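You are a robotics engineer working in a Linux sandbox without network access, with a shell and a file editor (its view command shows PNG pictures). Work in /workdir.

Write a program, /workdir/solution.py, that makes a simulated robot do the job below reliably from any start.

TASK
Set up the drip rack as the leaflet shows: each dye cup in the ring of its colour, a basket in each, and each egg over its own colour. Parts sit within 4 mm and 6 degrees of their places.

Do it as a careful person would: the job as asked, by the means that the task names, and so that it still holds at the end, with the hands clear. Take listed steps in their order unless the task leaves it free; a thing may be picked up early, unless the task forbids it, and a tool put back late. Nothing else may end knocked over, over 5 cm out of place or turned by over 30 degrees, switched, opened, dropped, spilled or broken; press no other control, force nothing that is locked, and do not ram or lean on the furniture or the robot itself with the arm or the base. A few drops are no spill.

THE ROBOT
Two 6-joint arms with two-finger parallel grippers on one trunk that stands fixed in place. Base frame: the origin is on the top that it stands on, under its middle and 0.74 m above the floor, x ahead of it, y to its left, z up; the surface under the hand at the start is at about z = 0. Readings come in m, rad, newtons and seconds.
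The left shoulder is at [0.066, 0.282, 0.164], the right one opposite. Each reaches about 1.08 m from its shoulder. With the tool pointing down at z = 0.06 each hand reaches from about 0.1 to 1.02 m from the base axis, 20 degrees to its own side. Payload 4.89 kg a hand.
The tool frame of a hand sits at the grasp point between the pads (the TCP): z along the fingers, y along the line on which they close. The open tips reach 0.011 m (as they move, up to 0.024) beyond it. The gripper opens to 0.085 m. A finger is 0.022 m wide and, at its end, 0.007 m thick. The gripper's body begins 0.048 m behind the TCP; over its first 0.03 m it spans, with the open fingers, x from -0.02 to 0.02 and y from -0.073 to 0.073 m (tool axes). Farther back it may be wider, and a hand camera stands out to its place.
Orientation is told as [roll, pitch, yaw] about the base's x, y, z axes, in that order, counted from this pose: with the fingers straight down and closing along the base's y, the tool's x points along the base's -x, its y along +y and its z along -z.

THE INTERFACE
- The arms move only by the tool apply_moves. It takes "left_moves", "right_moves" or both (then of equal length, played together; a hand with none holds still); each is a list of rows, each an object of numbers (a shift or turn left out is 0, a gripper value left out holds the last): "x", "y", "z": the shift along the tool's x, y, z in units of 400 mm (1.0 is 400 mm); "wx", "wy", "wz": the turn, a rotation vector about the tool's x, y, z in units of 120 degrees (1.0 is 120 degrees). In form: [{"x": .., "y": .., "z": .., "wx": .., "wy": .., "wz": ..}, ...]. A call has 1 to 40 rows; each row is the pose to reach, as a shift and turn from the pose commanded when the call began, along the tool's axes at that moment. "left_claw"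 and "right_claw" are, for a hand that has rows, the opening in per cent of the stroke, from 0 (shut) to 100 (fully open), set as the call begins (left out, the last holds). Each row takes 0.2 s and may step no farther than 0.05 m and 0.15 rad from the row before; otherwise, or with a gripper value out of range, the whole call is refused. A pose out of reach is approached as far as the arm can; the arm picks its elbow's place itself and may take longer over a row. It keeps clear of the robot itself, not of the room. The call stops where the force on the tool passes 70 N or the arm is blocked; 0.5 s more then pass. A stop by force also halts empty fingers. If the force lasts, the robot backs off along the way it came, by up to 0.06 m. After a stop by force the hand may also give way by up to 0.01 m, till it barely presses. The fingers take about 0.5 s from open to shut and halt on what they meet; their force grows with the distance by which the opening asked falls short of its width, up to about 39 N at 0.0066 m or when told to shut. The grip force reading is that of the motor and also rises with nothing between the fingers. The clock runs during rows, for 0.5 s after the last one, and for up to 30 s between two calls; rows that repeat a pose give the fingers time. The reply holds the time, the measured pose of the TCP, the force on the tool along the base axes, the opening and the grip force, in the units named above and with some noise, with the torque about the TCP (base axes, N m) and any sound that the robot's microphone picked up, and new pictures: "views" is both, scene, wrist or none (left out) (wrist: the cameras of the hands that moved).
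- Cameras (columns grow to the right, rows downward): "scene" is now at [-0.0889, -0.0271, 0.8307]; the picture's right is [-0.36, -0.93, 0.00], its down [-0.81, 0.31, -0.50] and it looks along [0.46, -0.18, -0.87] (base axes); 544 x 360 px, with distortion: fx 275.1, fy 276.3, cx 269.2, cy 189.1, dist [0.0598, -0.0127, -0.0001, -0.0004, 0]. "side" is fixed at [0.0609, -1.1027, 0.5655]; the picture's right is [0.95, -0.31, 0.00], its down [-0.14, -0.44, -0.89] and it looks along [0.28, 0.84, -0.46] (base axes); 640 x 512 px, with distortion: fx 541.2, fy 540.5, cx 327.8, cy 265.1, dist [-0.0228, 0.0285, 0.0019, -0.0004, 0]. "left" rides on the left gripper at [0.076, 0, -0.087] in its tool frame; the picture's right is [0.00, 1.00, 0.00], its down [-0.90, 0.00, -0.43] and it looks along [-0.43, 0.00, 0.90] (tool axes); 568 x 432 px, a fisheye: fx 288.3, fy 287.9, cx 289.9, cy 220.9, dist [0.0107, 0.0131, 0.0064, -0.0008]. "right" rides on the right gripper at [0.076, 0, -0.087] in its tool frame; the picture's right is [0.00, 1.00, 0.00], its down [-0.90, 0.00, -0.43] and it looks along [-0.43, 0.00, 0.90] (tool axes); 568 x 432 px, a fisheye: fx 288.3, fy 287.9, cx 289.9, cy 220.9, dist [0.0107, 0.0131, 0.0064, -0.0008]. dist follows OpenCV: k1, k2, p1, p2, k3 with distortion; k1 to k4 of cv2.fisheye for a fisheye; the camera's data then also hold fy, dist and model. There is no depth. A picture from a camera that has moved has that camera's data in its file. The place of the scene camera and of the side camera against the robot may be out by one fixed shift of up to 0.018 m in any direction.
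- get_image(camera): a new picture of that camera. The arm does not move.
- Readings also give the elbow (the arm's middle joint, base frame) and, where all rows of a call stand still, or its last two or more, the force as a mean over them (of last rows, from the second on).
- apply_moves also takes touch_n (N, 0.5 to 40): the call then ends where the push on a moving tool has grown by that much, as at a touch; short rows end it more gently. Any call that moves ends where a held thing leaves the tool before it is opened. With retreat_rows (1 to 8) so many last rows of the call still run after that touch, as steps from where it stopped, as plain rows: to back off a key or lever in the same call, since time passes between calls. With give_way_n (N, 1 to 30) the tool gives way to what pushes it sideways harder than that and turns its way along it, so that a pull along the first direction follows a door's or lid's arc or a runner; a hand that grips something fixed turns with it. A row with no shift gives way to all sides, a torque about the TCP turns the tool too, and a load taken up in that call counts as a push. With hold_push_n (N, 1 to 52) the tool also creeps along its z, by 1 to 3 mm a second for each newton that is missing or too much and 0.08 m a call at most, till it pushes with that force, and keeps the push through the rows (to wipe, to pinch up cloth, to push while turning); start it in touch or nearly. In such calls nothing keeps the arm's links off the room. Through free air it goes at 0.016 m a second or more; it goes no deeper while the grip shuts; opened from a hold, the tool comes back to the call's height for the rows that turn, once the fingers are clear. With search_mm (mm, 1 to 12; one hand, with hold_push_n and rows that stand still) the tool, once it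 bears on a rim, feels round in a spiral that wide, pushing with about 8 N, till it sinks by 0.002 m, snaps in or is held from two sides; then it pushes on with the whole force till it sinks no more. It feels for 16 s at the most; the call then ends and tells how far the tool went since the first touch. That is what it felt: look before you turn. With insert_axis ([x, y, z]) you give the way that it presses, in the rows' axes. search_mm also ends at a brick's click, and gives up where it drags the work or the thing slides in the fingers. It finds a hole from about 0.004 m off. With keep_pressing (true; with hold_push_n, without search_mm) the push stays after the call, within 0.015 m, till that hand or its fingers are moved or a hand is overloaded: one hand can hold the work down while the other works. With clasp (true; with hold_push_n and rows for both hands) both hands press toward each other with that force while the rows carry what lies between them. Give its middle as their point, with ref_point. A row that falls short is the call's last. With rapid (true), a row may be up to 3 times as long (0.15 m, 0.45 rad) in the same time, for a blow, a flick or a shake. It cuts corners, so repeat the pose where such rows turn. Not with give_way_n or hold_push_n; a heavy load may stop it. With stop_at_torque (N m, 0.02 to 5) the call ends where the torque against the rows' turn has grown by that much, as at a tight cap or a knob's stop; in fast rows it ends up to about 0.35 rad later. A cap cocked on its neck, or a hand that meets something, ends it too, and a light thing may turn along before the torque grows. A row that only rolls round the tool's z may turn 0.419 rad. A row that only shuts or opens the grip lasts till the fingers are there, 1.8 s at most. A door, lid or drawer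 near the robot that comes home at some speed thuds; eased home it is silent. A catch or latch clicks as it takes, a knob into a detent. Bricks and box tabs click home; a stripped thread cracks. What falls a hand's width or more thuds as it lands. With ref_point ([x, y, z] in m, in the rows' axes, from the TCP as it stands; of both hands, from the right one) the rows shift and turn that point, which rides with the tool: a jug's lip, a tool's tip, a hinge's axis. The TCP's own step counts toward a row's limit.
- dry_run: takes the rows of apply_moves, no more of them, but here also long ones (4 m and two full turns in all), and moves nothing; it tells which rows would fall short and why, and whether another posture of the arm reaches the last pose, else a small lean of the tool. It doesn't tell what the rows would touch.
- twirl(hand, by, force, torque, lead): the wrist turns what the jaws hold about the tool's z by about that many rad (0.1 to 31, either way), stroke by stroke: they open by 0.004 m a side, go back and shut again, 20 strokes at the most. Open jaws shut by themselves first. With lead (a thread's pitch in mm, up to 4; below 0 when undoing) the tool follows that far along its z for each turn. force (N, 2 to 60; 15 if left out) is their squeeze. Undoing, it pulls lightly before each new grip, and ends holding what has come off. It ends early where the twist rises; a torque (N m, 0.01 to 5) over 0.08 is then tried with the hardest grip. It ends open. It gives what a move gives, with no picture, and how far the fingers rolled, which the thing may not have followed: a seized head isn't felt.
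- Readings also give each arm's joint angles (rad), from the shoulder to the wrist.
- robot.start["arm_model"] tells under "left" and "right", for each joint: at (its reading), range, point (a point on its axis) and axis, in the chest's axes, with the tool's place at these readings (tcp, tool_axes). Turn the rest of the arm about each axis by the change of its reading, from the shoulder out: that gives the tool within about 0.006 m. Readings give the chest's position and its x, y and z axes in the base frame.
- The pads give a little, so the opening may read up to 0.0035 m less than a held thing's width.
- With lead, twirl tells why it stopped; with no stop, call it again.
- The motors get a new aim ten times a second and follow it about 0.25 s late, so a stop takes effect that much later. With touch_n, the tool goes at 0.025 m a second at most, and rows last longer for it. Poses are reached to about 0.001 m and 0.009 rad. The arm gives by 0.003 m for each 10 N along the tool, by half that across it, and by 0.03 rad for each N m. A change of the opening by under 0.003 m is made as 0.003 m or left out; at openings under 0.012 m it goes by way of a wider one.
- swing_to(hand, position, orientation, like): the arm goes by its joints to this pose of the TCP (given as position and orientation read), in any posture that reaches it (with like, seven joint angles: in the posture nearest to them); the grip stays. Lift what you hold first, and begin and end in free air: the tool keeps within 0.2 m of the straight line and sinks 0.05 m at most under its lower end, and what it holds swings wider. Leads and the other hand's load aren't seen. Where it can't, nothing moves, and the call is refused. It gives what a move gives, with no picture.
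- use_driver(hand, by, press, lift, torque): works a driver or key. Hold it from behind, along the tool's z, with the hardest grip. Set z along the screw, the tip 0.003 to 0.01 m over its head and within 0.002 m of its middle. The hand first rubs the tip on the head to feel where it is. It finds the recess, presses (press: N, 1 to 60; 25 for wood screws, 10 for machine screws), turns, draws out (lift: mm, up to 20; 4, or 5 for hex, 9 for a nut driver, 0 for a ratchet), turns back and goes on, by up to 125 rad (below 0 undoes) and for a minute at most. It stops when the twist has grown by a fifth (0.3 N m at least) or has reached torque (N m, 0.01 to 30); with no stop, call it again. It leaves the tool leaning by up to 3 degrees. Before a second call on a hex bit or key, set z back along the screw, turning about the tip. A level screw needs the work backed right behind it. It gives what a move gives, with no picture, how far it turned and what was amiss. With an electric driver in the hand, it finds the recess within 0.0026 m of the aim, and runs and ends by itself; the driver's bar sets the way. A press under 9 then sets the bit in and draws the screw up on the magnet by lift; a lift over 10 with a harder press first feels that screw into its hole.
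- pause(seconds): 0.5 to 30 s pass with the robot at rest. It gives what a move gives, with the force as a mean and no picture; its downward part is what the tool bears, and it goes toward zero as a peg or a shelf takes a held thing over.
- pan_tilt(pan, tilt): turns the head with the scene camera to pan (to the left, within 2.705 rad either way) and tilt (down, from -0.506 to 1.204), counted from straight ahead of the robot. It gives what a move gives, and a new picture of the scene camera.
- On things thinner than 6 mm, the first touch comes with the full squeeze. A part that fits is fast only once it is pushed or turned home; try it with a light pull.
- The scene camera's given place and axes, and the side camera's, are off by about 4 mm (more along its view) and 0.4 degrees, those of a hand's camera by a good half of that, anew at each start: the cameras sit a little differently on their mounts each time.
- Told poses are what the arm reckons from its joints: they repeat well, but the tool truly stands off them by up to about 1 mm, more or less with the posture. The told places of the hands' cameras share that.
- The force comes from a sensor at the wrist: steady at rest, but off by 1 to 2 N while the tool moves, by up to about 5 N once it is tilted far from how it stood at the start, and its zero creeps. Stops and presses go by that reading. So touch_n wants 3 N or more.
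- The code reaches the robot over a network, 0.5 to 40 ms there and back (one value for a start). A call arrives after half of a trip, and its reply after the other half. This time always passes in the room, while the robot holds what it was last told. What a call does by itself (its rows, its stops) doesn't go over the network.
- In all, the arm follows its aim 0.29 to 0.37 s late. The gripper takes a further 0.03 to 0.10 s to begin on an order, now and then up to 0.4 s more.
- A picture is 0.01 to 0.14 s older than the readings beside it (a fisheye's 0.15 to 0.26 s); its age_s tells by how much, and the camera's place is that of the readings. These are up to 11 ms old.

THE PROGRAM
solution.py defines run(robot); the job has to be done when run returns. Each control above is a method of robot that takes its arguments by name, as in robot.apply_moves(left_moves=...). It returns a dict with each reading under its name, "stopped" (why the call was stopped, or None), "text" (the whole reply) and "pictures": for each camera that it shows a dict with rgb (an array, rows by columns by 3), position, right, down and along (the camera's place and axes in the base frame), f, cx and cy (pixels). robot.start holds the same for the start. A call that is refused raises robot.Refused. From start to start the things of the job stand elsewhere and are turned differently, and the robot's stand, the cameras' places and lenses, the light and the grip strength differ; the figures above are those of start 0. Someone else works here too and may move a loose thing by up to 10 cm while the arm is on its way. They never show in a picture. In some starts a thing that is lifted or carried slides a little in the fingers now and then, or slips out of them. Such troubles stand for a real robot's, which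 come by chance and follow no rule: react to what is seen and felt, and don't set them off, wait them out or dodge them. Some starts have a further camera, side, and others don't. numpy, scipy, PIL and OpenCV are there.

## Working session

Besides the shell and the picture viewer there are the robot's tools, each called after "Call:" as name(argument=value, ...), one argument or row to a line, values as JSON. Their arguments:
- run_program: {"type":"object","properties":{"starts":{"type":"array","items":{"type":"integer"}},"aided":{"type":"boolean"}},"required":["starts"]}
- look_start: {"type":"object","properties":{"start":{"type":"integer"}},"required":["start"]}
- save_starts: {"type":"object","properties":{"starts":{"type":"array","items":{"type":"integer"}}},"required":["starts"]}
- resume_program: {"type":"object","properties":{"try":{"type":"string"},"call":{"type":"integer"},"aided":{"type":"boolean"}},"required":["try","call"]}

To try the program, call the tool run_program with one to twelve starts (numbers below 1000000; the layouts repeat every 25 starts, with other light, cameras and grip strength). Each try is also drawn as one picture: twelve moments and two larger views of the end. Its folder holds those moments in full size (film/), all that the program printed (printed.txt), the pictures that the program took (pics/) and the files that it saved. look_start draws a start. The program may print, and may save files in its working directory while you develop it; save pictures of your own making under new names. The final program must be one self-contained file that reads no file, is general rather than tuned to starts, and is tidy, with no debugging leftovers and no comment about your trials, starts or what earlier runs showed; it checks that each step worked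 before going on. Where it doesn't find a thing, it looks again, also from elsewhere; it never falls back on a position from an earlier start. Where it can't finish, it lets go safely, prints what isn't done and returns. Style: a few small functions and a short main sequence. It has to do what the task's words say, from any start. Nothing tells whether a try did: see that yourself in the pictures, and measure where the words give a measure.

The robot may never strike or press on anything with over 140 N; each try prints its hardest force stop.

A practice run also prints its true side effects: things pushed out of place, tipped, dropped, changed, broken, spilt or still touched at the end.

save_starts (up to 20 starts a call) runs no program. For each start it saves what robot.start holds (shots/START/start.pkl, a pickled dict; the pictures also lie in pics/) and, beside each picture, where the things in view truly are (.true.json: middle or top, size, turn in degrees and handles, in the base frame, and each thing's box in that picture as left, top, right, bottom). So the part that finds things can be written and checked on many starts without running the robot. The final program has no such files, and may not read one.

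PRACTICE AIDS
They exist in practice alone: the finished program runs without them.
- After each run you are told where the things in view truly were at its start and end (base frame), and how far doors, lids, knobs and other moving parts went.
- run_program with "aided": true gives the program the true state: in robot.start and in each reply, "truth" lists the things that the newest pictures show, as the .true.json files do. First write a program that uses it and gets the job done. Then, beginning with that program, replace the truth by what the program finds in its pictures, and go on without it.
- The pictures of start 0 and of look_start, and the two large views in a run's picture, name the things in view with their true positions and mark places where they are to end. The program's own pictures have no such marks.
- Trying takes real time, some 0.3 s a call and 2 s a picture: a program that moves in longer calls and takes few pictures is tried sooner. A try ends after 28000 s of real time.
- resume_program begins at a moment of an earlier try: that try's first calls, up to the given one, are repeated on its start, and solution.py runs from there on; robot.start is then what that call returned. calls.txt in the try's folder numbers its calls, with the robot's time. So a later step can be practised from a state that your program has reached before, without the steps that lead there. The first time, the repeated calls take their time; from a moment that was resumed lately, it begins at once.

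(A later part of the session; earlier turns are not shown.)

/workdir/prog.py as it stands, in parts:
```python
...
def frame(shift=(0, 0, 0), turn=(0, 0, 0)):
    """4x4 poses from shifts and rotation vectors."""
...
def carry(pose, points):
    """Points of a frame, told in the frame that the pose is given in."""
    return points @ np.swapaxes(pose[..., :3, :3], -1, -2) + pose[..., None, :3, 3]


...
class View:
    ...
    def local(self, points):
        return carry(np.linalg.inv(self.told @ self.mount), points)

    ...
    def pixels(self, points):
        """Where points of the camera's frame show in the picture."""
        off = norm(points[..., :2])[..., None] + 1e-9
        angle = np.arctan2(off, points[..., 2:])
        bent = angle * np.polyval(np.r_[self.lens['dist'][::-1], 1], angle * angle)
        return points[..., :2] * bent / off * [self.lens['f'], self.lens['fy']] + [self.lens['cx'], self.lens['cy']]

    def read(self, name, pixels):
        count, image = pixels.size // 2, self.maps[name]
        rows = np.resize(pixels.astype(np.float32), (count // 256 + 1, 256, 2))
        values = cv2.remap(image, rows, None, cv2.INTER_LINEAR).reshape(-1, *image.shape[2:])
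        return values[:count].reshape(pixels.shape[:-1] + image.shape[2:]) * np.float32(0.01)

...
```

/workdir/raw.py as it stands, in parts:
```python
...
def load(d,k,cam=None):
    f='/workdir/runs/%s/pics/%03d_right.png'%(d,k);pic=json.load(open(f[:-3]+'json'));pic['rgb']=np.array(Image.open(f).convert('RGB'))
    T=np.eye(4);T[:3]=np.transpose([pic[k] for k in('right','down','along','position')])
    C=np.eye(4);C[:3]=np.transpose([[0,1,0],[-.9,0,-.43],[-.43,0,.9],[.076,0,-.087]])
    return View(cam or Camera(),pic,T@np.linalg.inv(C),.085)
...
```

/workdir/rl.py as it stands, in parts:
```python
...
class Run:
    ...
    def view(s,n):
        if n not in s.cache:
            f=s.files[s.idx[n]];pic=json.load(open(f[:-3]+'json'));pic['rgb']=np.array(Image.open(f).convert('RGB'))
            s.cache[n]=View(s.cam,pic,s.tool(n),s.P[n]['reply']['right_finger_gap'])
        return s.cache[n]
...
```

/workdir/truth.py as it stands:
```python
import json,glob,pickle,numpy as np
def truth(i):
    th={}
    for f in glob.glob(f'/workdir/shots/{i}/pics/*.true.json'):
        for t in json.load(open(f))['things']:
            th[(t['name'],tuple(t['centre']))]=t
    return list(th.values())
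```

View /workdir/tmp/a.png

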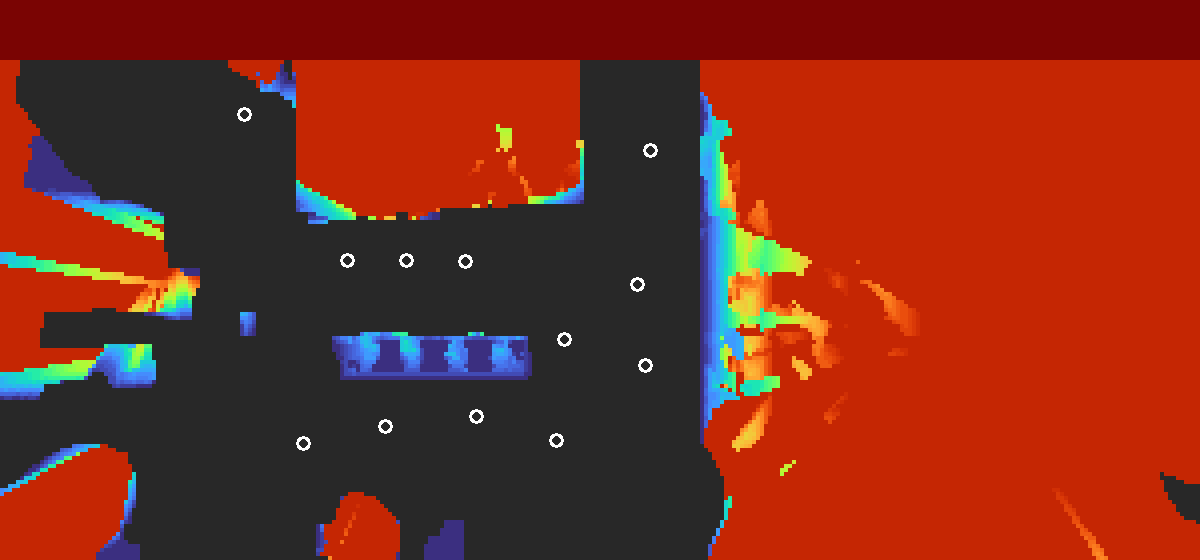

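```bash
cd /workdir && python - <<'E'
from truth import *
import collections
c=collections.Counter()
for i in range(40):
    T=truth(i);r=[t for t in T if t['name']=='drip rack']
    for t in T:
        if t['name']=='leaflet' and r and abs(t['centre'][1]-r[0]['centre'][1])<.2: c[tuple(t['size']),round(t['centre'][0]-r[0]['centre'][0],3),round(t['centre'][1]-r[0]['centre'][1],2),t['yaw']]+=1
for k in c: print(k,c[k])
for s in ('14','1','12','9','10'):
  L=pickle.load(open('runs/015_start%s/log.pkl'%s,'rb'));last=None
  for p in L['pics']:
    for t in p['truth']:
        if t['name']=='egg holder' and (t['centre'],t['yaw'])!=last: last=(t['centre'],t['yaw']);print(s,p['n'],last)
E
grep -n -A14 '#82 load' runs/015_start14/log.txt | cut -c1-170; grep -E "REDO|seen .* egg|plan .* egg" runs/015_start9/log.txt runs/015_start10/log.txt | cut -c18-170 | head -40
```

```text
((0.42, 0.193, 0.265), 0.174, -0.04, -88.0) 1
((0.42, 0.193, 0.265), 0.182, -0.01, -91.0) 2
((0.42, 0.193, 0.265), 0.191, 0.05, -89.0) 1
((0.42, 0.193, 0.265), 0.175, -0.03, -86.0) 2
((0.42, 0.193, 0.265), 0.172, -0.02, -89.0) 1
((0.42, 0.193, 0.265), 0.177, -0.01, -89.0) 1
((0.42, 0.193, 0.265), 0.184, -0.06, -91.0) 1
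((0.42, 0.193, 0.265), 0.187, 0.0, -91.0) 1
((0.42, 0.193, 0.265), 0.18, 0.06, -94.0) 1
((0.42, 0.193, 0.265), 0.177, 0.01, -91.0) 1
((0.42, 0.193, 0.265), 0.199, 0.0, -90.0) 1
((0.42, 0.193, 0.265), 0.178, -0.01, -88.0) 1
((0.42, 0.193, 0.265), 0.175, 0.0, -87.0) 1
((0.42, 0.193, 0.265), 0.196, 0.0, -90.0) 1
14 11 ([0.281, -0.17, 0.007], -93.0)
14 374 ([0.28, -0.169, 0.007], -93.0)
1 8 ([0.222, -0.155, 0.007], -90.0)
12 10 ([0.272, -0.105, 0.007], -90.0)
9 10 ([0.272, -0.105, 0.007], -90.0)
10 12 ([0.31, -0.553, 0.007], -94.0)
10 302 ([0.31, -0.553, 0.007], -93.0)
17:  #82 load red cup m0.64 err [-0.8 -0.2  0.3] tilt 3.0/3  | held err [-1.4 -2.4 -5.1] tilt 0.3/3 gap 65.9 F19 SLID
18-  #82 locate  rack m0.39 err [ -0.7  -0.2 -25. ] tilt 0.0/0 
19-  #84 load red cup m0.56 err [-0.3  0.7  0.8] tilt 0.5/1  | held err [-0.1  0.5  0.8] tilt 0.5/1 gap 65.9 F19
20-  aim 0.2 drop 0
21-  #98 seen red cup m0.74 err [-0.6 -0.1  0.2] tilt 0.0/0  red E0.30 views 4
22-#98 t219 plan yellow cup at [0.343 0.137 0.038] -> yellow  cost 0.3 grip (0.0675, -15, 0) lean 15
23-  #100 locate yellow cup m0.79 err [-0.7 -0.1 -0.5] tilt 0.0/0 
24-  #102 locate yellow cup m0.83 err [-0.8  0.  -0.5] tilt 0.0/0 
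25-  #102 grip yellow cup m0.78 err [-0.8  0.  -0.5] tilt 0.0/0 
26-  #107 load yellow cup m0.85 err [-0.8 -0.1  0.7] tilt 0.3/0  | held err [0.4 0.8 0.4] tilt 0.5/0 gap 67.5 F18
27-  #110 load yellow cup m0.70 err [-1.1  0.1  0.7] tilt 0.4/0  | held err [-0.1 -0.   0.2] tilt 0.4/0 gap 67.5 F18
28-  #110 locate  rack m0.41 err [ -0.6  -0.4 -25. ] tilt 0.0/0 
29-  #112 load yellow cup m0.75 err [-0.6  0.4  0.7] tilt 0.7/1  | held err [ 0.5 -0.6  0.7] tilt 0.2/1 gap 67.1 F17
30-  aim 0.1 drop 0
31-   #114 t252 STOP stopped in row 8 (right hand): the force on the tool changed by as much as was asked; the  [ 0.416 -0.161  0.091] [0.1, -0.6, 1.7]
og.txt:#181 t415 plan white basket at [ 0.414 -0.239  0.101] -> blue REDO cost 2.9 grip (0.074, 0, 45) lean 8
og.txt:#312 t719 plan green egg at [ 0.138 -0.022  0.022] -> green  cost 4.2 grip (0.0425, -45, 0) lean 45
og.txt:  #339 seen green egg m0.67 err [-1.7 -1.   0.9] tilt 2.5/3  green E0.42 views 4
og.txt:#339 t783 plan yellow egg at [ 0.165 -0.27   0.022] -> yellow  cost 4.8 grip (0.0425, -45, 0) lean 45
og.txt:  #367 seen yellow egg m0.79 err [-0.9 -0.1  1. ] tilt 3.4/2  yellow E0.57 views 4
og.txt:#367 t850 plan yellow egg at [ 0.415 -0.061  0.101] -> yellow REDO cost 6.5 grip (0.0425, -30, 0) lean 33
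og.txt:  #394 seen yellow egg m0.83 err [-0.8 -0.4  1. ] tilt 7.6/5  yellow E1.26 views 4
og.txt:#394 t909 plan yellow egg at [ 0.416 -0.062  0.101] -> yellow REDO cost 5.4 grip (0.0425, -15, 0) lean 22
og.txt:  #421 seen yellow egg m0.82 err [-1.  -0.4  1.1] tilt 7.7/8  yellow E1.28 views 4
og.txt:#421 t966 plan yellow egg at [ 0.417 -0.063  0.101] -> yellow REDO cost inf grip (0.0425, -180, 0) lean 172
og.txt:#453 t1024 plan yellow egg at [ 0.417 -0.063  0.101] -> yellow REDO cost inf grip (0.0425, -180, 0) lean 172
og.txt:#486 t1088 plan yellow egg at [ 0.417 -0.063  0.101] -> yellow REDO cost inf grip (0.0425, -180, 0) lean 172
og.txt:#519 t1152 plan yellow egg at [ 0.417 -0.063  0.101] -> yellow REDO cost inf grip (0.0425, -180, 0) lean 172
og.txt:#552 t1217 plan yellow egg at [ 0.417 -0.063  0.101] -> yellow REDO cost inf grip (0.0425, -180, 0) lean 172
og.txt:#585 t1281 plan yellow egg at [ 0.417 -0.063  0.101] -> yellow REDO cost inf grip (0.0425, -180, 0) lean 172
og.txt:#618 t1345 plan red egg at [ 0.199 -0.135  0.022] -> red STAGE [0.16 0.12 0.02] cost 14.3 grip (0.055, -105, 0) lean 15
og.txt:#636 t1385 plan red egg at [0.16  0.12  0.022] -> red  cost 4.0 grip (0.0425, -45, 0) lean 45
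og.txt:  #663 seen red egg m0.76 err [-1.4  0.1  0.7] tilt 4.3/3  red E0.71 views 4
og.txt:#663 t1443 plan red egg at [0.414 0.026 0.101] -> red REDO cost 4.2 grip (0.0425, 0, 0) lean 4
og.txt:  #690 seen red egg m0.78 err [-1.4 -1.   0.6] tilt 10.7/9  red E1.78 views 4
og.txt:#690 t1498 plan red egg at [0.415 0.026 0.101] -> red REDO cost inf grip (0.0425, -180, 0) lean 169
og.txt:#722 t1555 plan red egg at [0.415 0.026 0.101] -> red REDO cost inf grip (0.0425, -180, 0) lean 169
og.txt:#755 t1619 plan red egg at [0.415 0.026 0.101] -> red REDO cost inf grip (0.0425, -180, 0) lean 169
og.txt:#788 t1682 plan red egg at [0.415 0.026 0.101] -> red REDO cost inf grip (0.0425, -180, 0) lean 169
og.txt:#821 t1746 plan red egg at [0.415 0.026 0.101] -> red REDO cost inf grip (0.0425, -180, 0) lean 169
og.txt:#854 t1809 plan red egg at [0.415 0.026 0.101] -> red REDO cost inf grip (0.0425, -180, 0) lean 169
log.txt:#265 t590 plan white basket at [ 0.42  -0.552  0.101] -> green REDO cost 2.8 grip (0.074, 0, 330) lean 7
log.txt:#292 t642 plan green egg at [ 0.305 -0.656  0.035] -> green  cost 9.3 grip (0.0425, 15, 0) lean 15
log.txt:  #322 seen green egg m0.70 err [ 1.2 -1.3  1. ] tilt 12.6/12  green E2.10 views 4
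log.txt:#322 t714 plan green egg at [ 0.42  -0.547  0.101] -> green REDO cost inf grip (0.0425, -180, 0) lean 167
log.txt:#355 t774 plan green egg at [ 0.42  -0.547  0.101] -> green REDO cost inf grip (0.0425, -180, 0) lean 167
log.txt:#388 t837 plan green egg at [ 0.42  -0.547  0.101] -> green REDO cost inf grip (0.0425, -180, 0) lean 167
log.txt:#421 t900 plan green egg at [ 0.42  -0.547  0.101] -> green REDO cost inf grip (0.0425, -180, 0) lean 167
log.txt:#454 t964 plan green egg at [ 0.42  -0.547  0.101] -> green REDO cost inf grip (0.0425, -180, 0) lean 167
log.txt:#487 t1027 plan green egg at [ 0.42  -0.547  0.101] -> green REDO cost inf grip (0.0425, -180, 0) lean 167
log.txt:#520 t1091 plan green egg at [ 0.42  -0.547  0.101] -> green REDO cost inf grip (0.0425, -180, 0) lean 167
log.txt:#553 t1156 plan green egg at [ 0.42  -0.547  0.101] -> green REDO cost inf grip (0.0425, -180, 0) lean 167
log.txt:#586 t1223 plan green egg at [ 0.42  -0.547  0.101] -> green REDO cost inf grip (0.0425, -180, 0) lean 167
log.txt:#619 t1286 plan green egg at [ 0.42  -0.547  0.101] -> green REDO cost inf grip (0.0425, -180, 0) lean 167
log.txt:#652 t1349 plan green egg at [ 0.42  -0.547  0.101] -> green REDO cost inf grip (0.0425, -180, 0) lean 167
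```

```bash
cd /workdir && awk '/^#636 /,/^#690 /' runs/015_start9/log.txt | cut -c1-175; awk '/^#292 /,/^#322 /' runs/015_start10/log.txt | cut -c1-175;  awk '/^#367 /,/^#421 /' runs/015_start9/log.txt | cut -c1-175 | grep -v locate
```

```text
#636 t1385 plan red egg at [0.16  0.12  0.022] -> red  cost 4.0 grip (0.0425, -45, 0) lean 45
  #638 locate red egg m0.97 err [-2.6 -0.9  0.5] tilt 90.0/90 dyaw -0.5 
  #640 locate red egg m0.93 err [-2.4 -1.   0.5] tilt 90.0/90 dyaw -0.7 
  #640 grip red egg m0.00 err [-2.4 -1.   0.5] tilt 90.0/90 dyaw -0.7 
  #645 load red egg m0.97 err [-0.6 -0.7  1.6] tilt 90.4/90 dyaw 0.6  | held err [-1.4 -0.2  1.2] tilt 90.2/90 dyaw -0.5 gap 41.6 F11
  #647 load red egg m0.97 err [-1.8 -0.2  0.2] tilt 0.9/1  | held err [-2.1  0.9 -2.7] tilt 0.2/1 gap 41.6 F10
  #647 locate white basket m0.79 err [-1.3 -0.7  0.4] tilt 0.2/0 dyaw 1.7 
  #649 load red egg m0.95 err [-1.2 -0.6 -0.2] tilt 1.1/1  | held err [-1.8  0.6 -2.6] tilt 0.2/1 gap 41.6 F11
  aim 3.9 drop 8
  #663 seen red egg m0.76 err [-1.4  0.1  0.7] tilt 4.3/3  red E0.71 views 4
#663 t1443 plan red egg at [0.414 0.026 0.101] -> red REDO cost 4.2 grip (0.0425, 0, 0) lean 4
  #665 locate red egg m0.63 err [-0.4  0.8  0.7] tilt 4.3/3 
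  #667 locate red egg m0.77 err [-1.7 -0.1  0.7] tilt 4.3/3 
  #667 grip red egg m0.76 err [-1.4  0.1  0.7] tilt 4.3/3 
  #672 load red egg m0.92 err [-1.5 -0.2 -0.2] tilt 8.0/9  | held err [-1.3  0.4  2.5] tilt 4.5/9 gap 41.6 F13
  #674 load red egg m0.93 err [-0.9 -0.6  0.4] tilt 3.5/4  | held err [-0.8 -0.   2.8] tilt 0.3/4 gap 41.6 F12
  #674 locate white basket m0.92 err [-1.6 -0.   0.4] tilt 0.2/0 dyaw 0.9 
  #676 load red egg m0.84 err [-1.3 -0.2  0.7] tilt 4.0/4  | held err [-0.9  0.3  3.2] tilt 0.2/4 gap 41.6 F13
  aim 1.8 drop 7
  #690 seen red egg m0.78 err [-1.4 -1.   0.6] tilt 10.7/9  red E1.78 views 4
#690 t1498 plan red egg at [0.415 0.026 0.101] -> red REDO cost inf grip (0.0425, -180, 0) lean 169
#292 t642 plan green egg at [ 0.305 -0.656  0.035] -> green  cost 9.3 grip (0.0425, 15, 0) lean 15
  #295 locate green egg m0.99 err [ 0.6 -1.1 -0. ] tilt 0.0/0 
  #297 locate green egg m0.91 err [ 0.4 -0.7  0. ] tilt 0.0/0 
  #297 grip green egg m0.95 err [ 0.4 -0.7  0. ] tilt 0.0/0 
  #302 load green egg m0.95 err [ 0.6 -1.1  0.9] tilt 3.0/1  | held err [ 0.1 -1.  -0.2] tilt 0.0/1 gap 42.4 F8
  #305 load green egg m0.84 err [ 1.7 -0.9  0.2] tilt 3.2/1  | held err [ 1.3  0.6 -0.4] tilt 0.3/1 gap 42.4 F8
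  #305 locate white basket m0.68 err [ 1.4 -0.   0.9] tilt 0.1/0 dyaw 1.2 
  #307 load green egg m0.71 err [-0.4 -2.4 -1.6] tilt 1.3/1  | held err [ 0.4  0.3 -0.4] tilt 0.2/1 gap 42.4 F8
  aim 4.5 drop 0
   #309 t683 STOP stopped in row 9 (right hand): the force on the tool changed by as much as was asked; the  [ 0.419 -0.551  0.12 ] [0.7, 0.7, 2.4]
  #322 seen green egg m0.70 err [ 1.2 -1.3  1. ] tilt 12.6/12  green E2.10 views 4
#322 t714 plan green egg at [ 0.42  -0.547  0.101] -> green REDO cost inf grip (0.0425, -180, 0) lean 167
#367 t850 plan yellow egg at [ 0.415 -0.061  0.101] -> yellow REDO cost 6.5 grip (0.0425, -30, 0) lean 33
  #371 grip yellow egg m0.79 err [-0.9 -0.1  1. ] tilt 3.4/2 
   #376 t867 MOVED drip basket [0.416, -0.06, 0.1] [0.419, -0.061, 0.1] 0
  #376 load yellow egg m0.89 err [-1.3 -0.7  0.3] tilt 5.6/7  | held err [-2.6 -1.1  2.7] tilt 3.1/7 gap 41.6 F13
  #378 load yellow egg m0.91 err [-0.7 -0.7  0.6] tilt 2.5/4  | held err [-2.4 -0.1  3.2] tilt 0.5/4 gap 41.6 F14
  #380 load yellow egg m0.84 err [-0.7 -0.5  0.3] tilt 3.0/4  | held err [-2.1  0.2  2.8] tilt 0.3/4 gap 41.6 F14
  aim 3.5 drop 8
  #394 seen yellow egg m0.83 err [-0.8 -0.4  1. ] tilt 7.6/5  yellow E1.26 views 4
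#394 t909 plan yellow egg at [ 0.416 -0.062  0.101] -> yellow REDO cost 5.4 grip (0.0425, -15, 0) lean 22
  #398 grip yellow egg m0.83 err [-0.8 -0.4  1. ] tilt 7.6/5 
  #403 load yellow egg m0.84 err [-1.1  0.   0.8] tilt 10.7/12  | held err [-0.7  1.2  3.9] tilt 7.7/12 gap 42.1 F12
  #405 load yellow egg m0.88 err [-1.6 -0.   0.8] tilt 8.7/9  | held err [-0.5  1.1  3.7] tilt 0.2/9 gap 42.1 F13
  #407 load yellow egg m0.80 err [-1.2 -0.1  0.2] tilt 8.5/9  | held err [-0.2  1.   3.3] tilt 0.2/9 gap 42.1 F13
  aim 2.8 drop 8
  #421 seen yellow egg m0.82 err [-1.  -0.4  1.1] tilt 7.7/8  yellow E1.28 views 4
#421 t966 plan yellow egg at [ 0.417 -0.063  0.101] -> yellow REDO cost inf grip (0.0425, -180, 0) lean 172
```

```bash
cd /workdir && cat > eggs.py <<'E'
"""per egg placement: grip, in-hand seen/true tilt, believed offset, drop, result"""
import re,sys,glob
for a in sys.argv[1:]:
  for d in sorted(glob.glob('runs/%s*'%a)):
    try: L=open(d+'/log.txt').read()
    except: continue
    for blk in re.split(r'\n(?=#\d+ t\d+ plan)',L)[1:]:
        h=blk.split('\n')[0]
        if ' egg at' not in h or 'STAGE' in h or 'inf' in h: continue
        loads=re.findall(r'load \w+ egg m([\d.]+) err \[([^\]]*)\] tilt ([\d.]+)/(\d+).*held err \[([^\]]*)\] tilt ([\d.]+)/',blk)
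        seen=re.findall(r'seen \w+ egg m([\d.]+) err \[([^\]]*)\] tilt ([\d.]+)/(\d+)',blk)
        bas=re.findall(r'locate white basket m[\d.]+ err \[([^\]]*)\]',blk)
        aim=re.findall(r'aim ([\d.]+) drop (\d+)',blk)
        if not loads or not seen: continue
        g=re.search(r'grip \((.*), \d+\) lean (\d+)',h)
        f=lambda s:' '.join('%4.1f'%float(x) for x in s.split())
        print('%-12s %s %-12s %2s | seen %s true %s | seenerr %s helderr %s | drop %s%s | => %s/%s'%(d[5:],'R' if 'REDO' in h else ' ',g[1],g[2],' '.join(l[2] for l in loads[-2:]),loads[-1][3],f(loads[-1][1]),f(loads[-1][4]),aim[-1][1] if aim else '?','S' if 'STOP' in blk else ' ',seen[0][2],seen[0][3]))
E
python eggs.py 012 013 014 015
```

```text
015_start1     0.0425, -60  30 | seen 1.1 1.3 true 1 | seenerr -1.2  0.7  0.6 helderr -0.9 -0.3 -0.1 | drop 8  | => 0.7/1
015_start1     0.0425, -45  45 | seen 1.6 1.7 true 1 | seenerr -0.1  0.8  0.5 helderr -0.2  0.6  0.1 | drop 8  | => 2.9/4
015_start1     0.0425, 45   45 | seen 1.7 0.4 true 0 | seenerr -0.7 -0.4  0.0 helderr  0.3 -0.1 -2.0 | drop 7  | => 1.8/2
015_start1     0.0425, -45  45 | seen 0.7 0.9 true 1 | seenerr -0.5  1.0  1.2 helderr -0.9  0.5 -0.9 | drop 8  | => 11.1/11
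015_start1   R 0.0425, 15    5 | seen 2.2 1.8 true 1 | seenerr -1.4  0.5  2.4 helderr  0.7  0.1  4.3 | drop 8  | => 1.2/2
015_start10    0.0425, 15   15 | seen 3.2 1.3 true 1 | seenerr -0.4 -2.4 -1.6 helderr  0.4  0.3 -0.4 | drop 0S | => 12.6/12
015_start12    0.0425, 60   30 | seen 1.8 1.5 true 1 | seenerr -0.6 -1.9  0.5 helderr -2.3 -1.1  0.2 | drop 8  | => 1.7/1
015_start12    0.0425, 60   30 | seen 3.2 4.1 true 2 | seenerr -0.0 -2.0  0.7 helderr -0.9 -0.6 -1.0 | drop 8  | => 3.0/3
015_start12    0.0425, -45  45 | seen 1.7 0.4 true 1 | seenerr -1.1 -1.6  0.9 helderr -3.4  0.1  0.8 | drop 8  | => 3.4/3
015_start12  R 0.0425, -15  12 | seen 1.5 0.2 true 1 | seenerr -0.7 -1.4  1.7 helderr -0.5 -0.4  2.9 | drop 8  | => 0.8/1
015_start12    0.0425, 45   45 | seen 0.7 0.3 true 0 | seenerr -0.3 -1.4  1.1 helderr -1.6  0.4  0.5 | drop 8  | => 1.4/1
015_start14    0.0425, 0     0 | seen 1.4 1.3 true 1 | seenerr -1.1  0.1  1.3 helderr -0.6  0.0 -0.1 | drop 7  | => 1.3/2
015_start14    0.0425, 0     0 | seen 2.7 1.5 true 2 | seenerr -0.7  0.3  1.5 helderr  0.5  0.0  0.2 | drop 7  | => 5.3/5
015_start14  R 0.0425, -15  10 | seen 3.6 2.1 true 3 | seenerr -1.5  0.1  1.5 helderr -2.4  0.6  2.1 | drop 8  | => 2.2/2
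015_start14    0.0425, -45  45 | seen 1.1 0.8 true 1 | seenerr  0.0 -0.0  1.3 helderr  0.0  0.4  0.3 | drop 7  | => 2.4/2
015_start14    0.0425, 45   45 | seen 1.4 0.4 true 0 | seenerr -0.5 -1.1  0.0 helderr  0.1  0.0 -0.9 | drop 8  | => 6.7/6
015_start14  R 0.0425, 15    8 | seen 1.7 0.7 true 2 | seenerr -0.5  0.4 -0.0 helderr  0.9  0.5  2.1 | drop 8  | => 0.4/1
015_start9     0.0425, -45  45 | seen 0.4 0.3 true 0 | seenerr -1.1 -0.7  0.0 helderr -1.8 -0.7  0.2 | drop 10  | => 2.5/3
015_start9     0.0425, -45  45 | seen 1.1 0.5 true 1 | seenerr -1.2 -0.9  0.7 helderr  0.1 -0.2  0.2 | drop 8  | => 3.4/2
015_start9   R 0.0425, -30  33 | seen 2.5 3.0 true 4 | seenerr -0.7 -0.5  0.3 helderr -2.1  0.2  2.8 | drop 8  | => 7.6/5
015_start9   R 0.0425, -15  22 | seen 8.7 8.5 true 9 | seenerr -1.2 -0.1  0.2 helderr -0.2  1.0  3.3 | drop 8  | => 7.7/8
015_start9     0.0425, -45  45 | seen 0.9 1.1 true 1 | seenerr -1.2 -0.6 -0.2 helderr -1.8  0.6 -2.6 | drop 8  | => 4.3/3
015_start9   R 0.0425, 0     4 | seen 3.5 4.0 true 4 | seenerr -1.3 -0.2  0.7 helderr -0.9  0.3  3.2 | drop 7  | => 10.7/9
```

```bash
cd /workdir && ls shots/2/pics shots/24/pics shots/16/pics | head -30; python - <<'E'
from PIL import Image
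import glob
ims=[Image.open(f).convert('RGB') for f in ['shots/24/pics/000_left.png','shots/16/pics/000_left.png','shots/23/pics/000_scene.png','shots/23/pics/000_right.png'] if glob.glob(f)]
W=Image.new('RGB',(1136,864))
for i,m in enumerate(ims): W.paste(m,(568*(i%2),432*(i//2)))
W.save('tmp/a.png')
E
```

```text
shots/16/pics:
000_left.json
000_left.png
000_left.true.json
000_right.json
000_right.png
000_right.true.json
000_scene.json
000_scene.png
000_scene.true.json
000_side.json
000_side.png
000_side.true.json

shots/2/pics:
000_left.json
000_left.png
000_left.true.json
000_right.json
000_right.png
000_right.true.json
000_scene.json
000_scene.png
000_scene.true.json
000_side.json
000_side.png
000_side.true.json

shots/24/pics:
000_left.json
```

View /workdir/tmp/a.png

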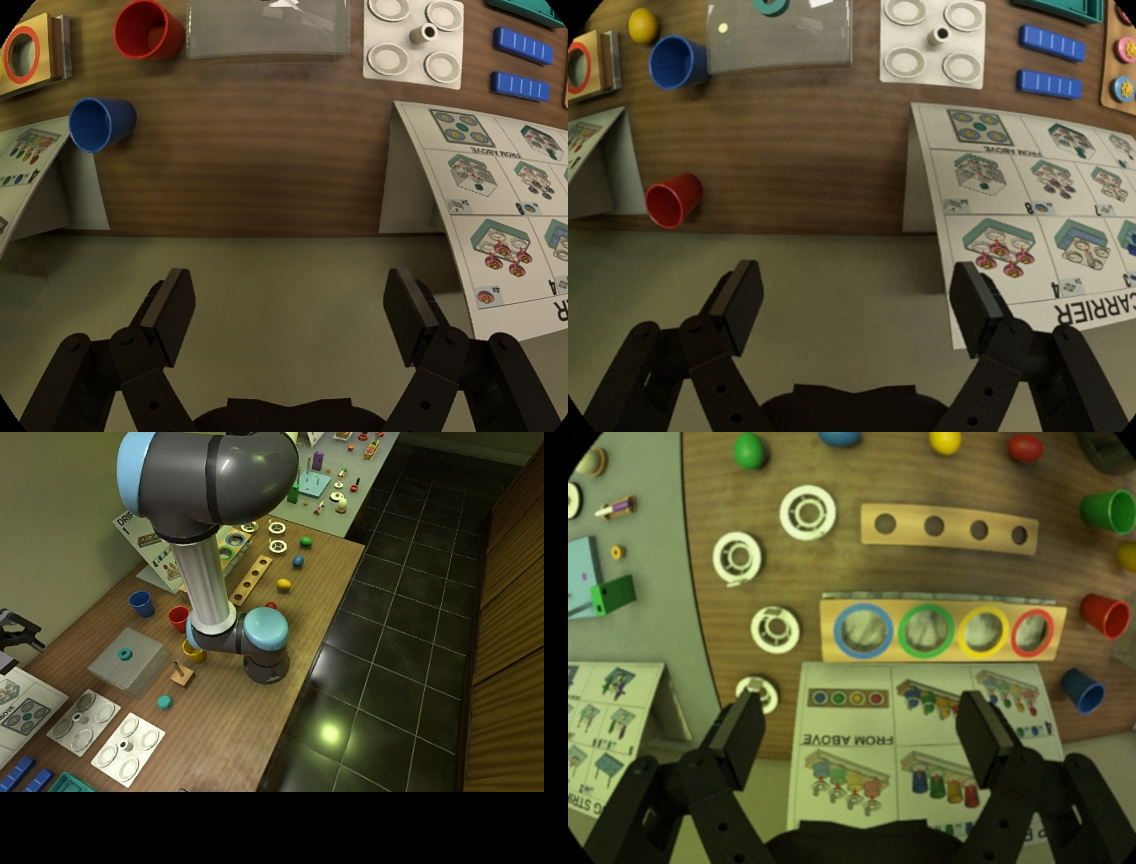

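```bash
cd /workdir && cat cam0.py | head -30; python - <<'E'
from rl import *
r=Run('015_start2');ns=list(r.P)[:14]
import cv2
out=[]
for n in ns:
    v=r.view(n);p=np.array([[.262,.345,z] for z in (0,.05,.1,.15,.2)]);loc=v.local(p);px=v.pixels(loc)
    if (px[:4]>20).all() and (px[:4]<[548,412]).all():
        im=np.uint8(v.maps['rgb']/100).copy();im=cv2.resize(im,None,fx=3,fy=3,interpolation=cv2.INTER_CUBIC)
        for q in px: cv2.circle(im,(q*3+1).astype(int).tolist(),3,(255,0,255),-1)
        c=(px[2]*3).astype(int);im=np.pad(im,((200,200),(200,200),(0,0)));out.append(im[c[1]:c[1]+400,c[0]:c[0]+400])
print(len(out));Image.fromarray(np.hstack(out[:3])).save('tmp/a.png')
E
```

```text
import json,cv2,numpy as np
from scipy.optimize import least_squares
def load(path):
    c=json.load(open(path+'.json'))
    c={k:(np.array(v) if isinstance(v,list) else v) for k,v in c.items()}
    c['rgb']=cv2.imread(path+'.png')[:,:,::-1].copy()
    return c
def project(c,P):
    P=np.asarray(P,float)-c['position']
    x,y,z=P@c['right'],P@c['down'],P@c['along']
    k=c['dist']
    if c['model']=='fisheye':
        r=np.hypot(x,y)+1e-12;t=np.arctan2(r,z);t2=t*t
        s=t*(1+t2*(k[0]+t2*(k[1]+t2*(k[2]+t2*k[3]))))/r
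        u,v=x*s,y*s
    else:
        x,y=x/z,y/z;r2=x*x+y*y;s=1+r2*(k[0]+r2*(k[1]+r2*k[4]))
        u=x*s+2*k[2]*x*y+k[3]*(r2+2*x*x);v=y*s+k[2]*(r2+2*y*y)+2*k[3]*x*y
    return np.stack([u*c['f']+c['cx'],v*c['fy']+c['cy']],-1)
def rays(c,uv):
    uv=np.asarray(uv,float).reshape(-1,1,2)
    K=np.array([[c['f'],0,c['cx']],[0,c['fy'],c['cy']],[0,0,1]])
    n=(cv2.fisheye.undistortPoints(uv,K,c['dist']) if c['model']=='fisheye' else cv2.undistortPoints(uv,K,c['dist'])).reshape(-1,2)
    d=n[:,:1]*c['right']+n[:,1:]*c['down']+c['along']
    return d/np.linalg.norm(d,axis=1,keepdims=True)
def circ(c,r,z,n=120):
    a=np.linspace(0,2*np.pi,n,endpoint=False)
    return np.stack([c[0]+r*np.cos(a),c[1]+r*np.sin(a),np.full(n,z)],1)
def overlay(c,curves,centre,half=0.06,size=500,gain=1.2):
    uv=project(c,centre);d=np.linalg.norm(np.array(centre)-c['position']);h=half/d*c['f']
3
```

View /workdir/tmp/a.png

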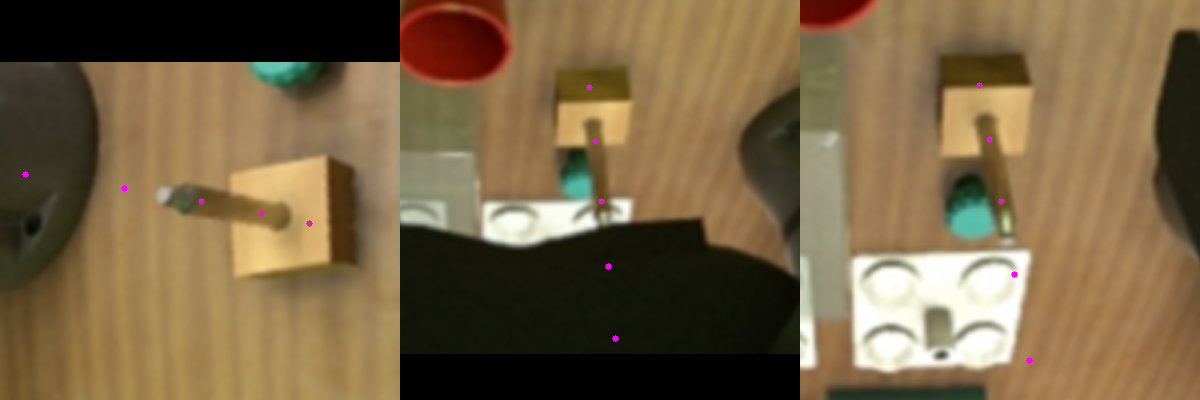

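```bash
cd /workdir && python - <<'E'
from rl import *
r=Run('015_start2');ns=list(r.P)[:18]
out=[]
L=frame((.595,-.111,0),np.radians(2)*Z)
C=np.array([[-.0965,-.21,0],[-.0965,.21,0],[.0965,.21,.265],[.0965,-.21,.265],[-.0965,-.21,0]])
P=carry(L,np.linspace(C[:-1],C[1:],20,axis=1).reshape(-1,3))
for n in [ns[i] for i in (0,3,12,13)]:
    v=r.view(n);px=v.pixels(v.local(P));im=np.uint8(v.maps['rgb']/100).copy()
    for q in px: cv2.circle(im,q.astype(int).tolist(),2,(255,0,255),-1)
    out.append(im)
Image.fromarray(np.vstack([np.hstack(out[:2]),np.hstack(out[2:])])).save('tmp/a.png')
E
```

```text
(no output)
```

View /workdir/tmp/a.png

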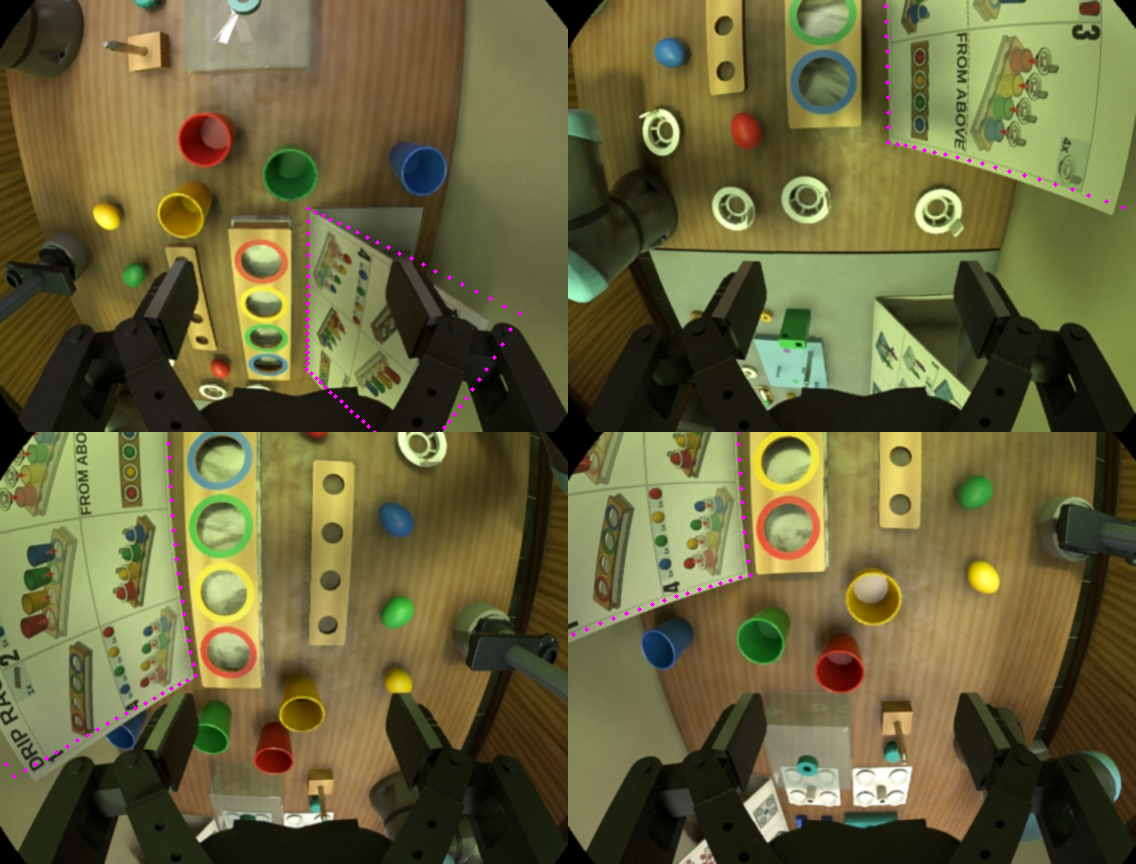

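```bash
cd /workdir && python - <<'E'
from rl import *
from scipy.optimize import least_squares
r=Run('015_start2');ns=list(r.P)[:18]
for i,px in ((3,(545,213)),(12,(38,778-432))):
    v=r.view(ns[i]);s=least_squares(lambda p:(v.pixels(v.local(np.array([[*p,.265]])))[0]-px),[.6,-.1]);print(s.x)
E
```

```text
[ 0.65766714 -0.31718823]
[0.62725713 0.08924173]
```

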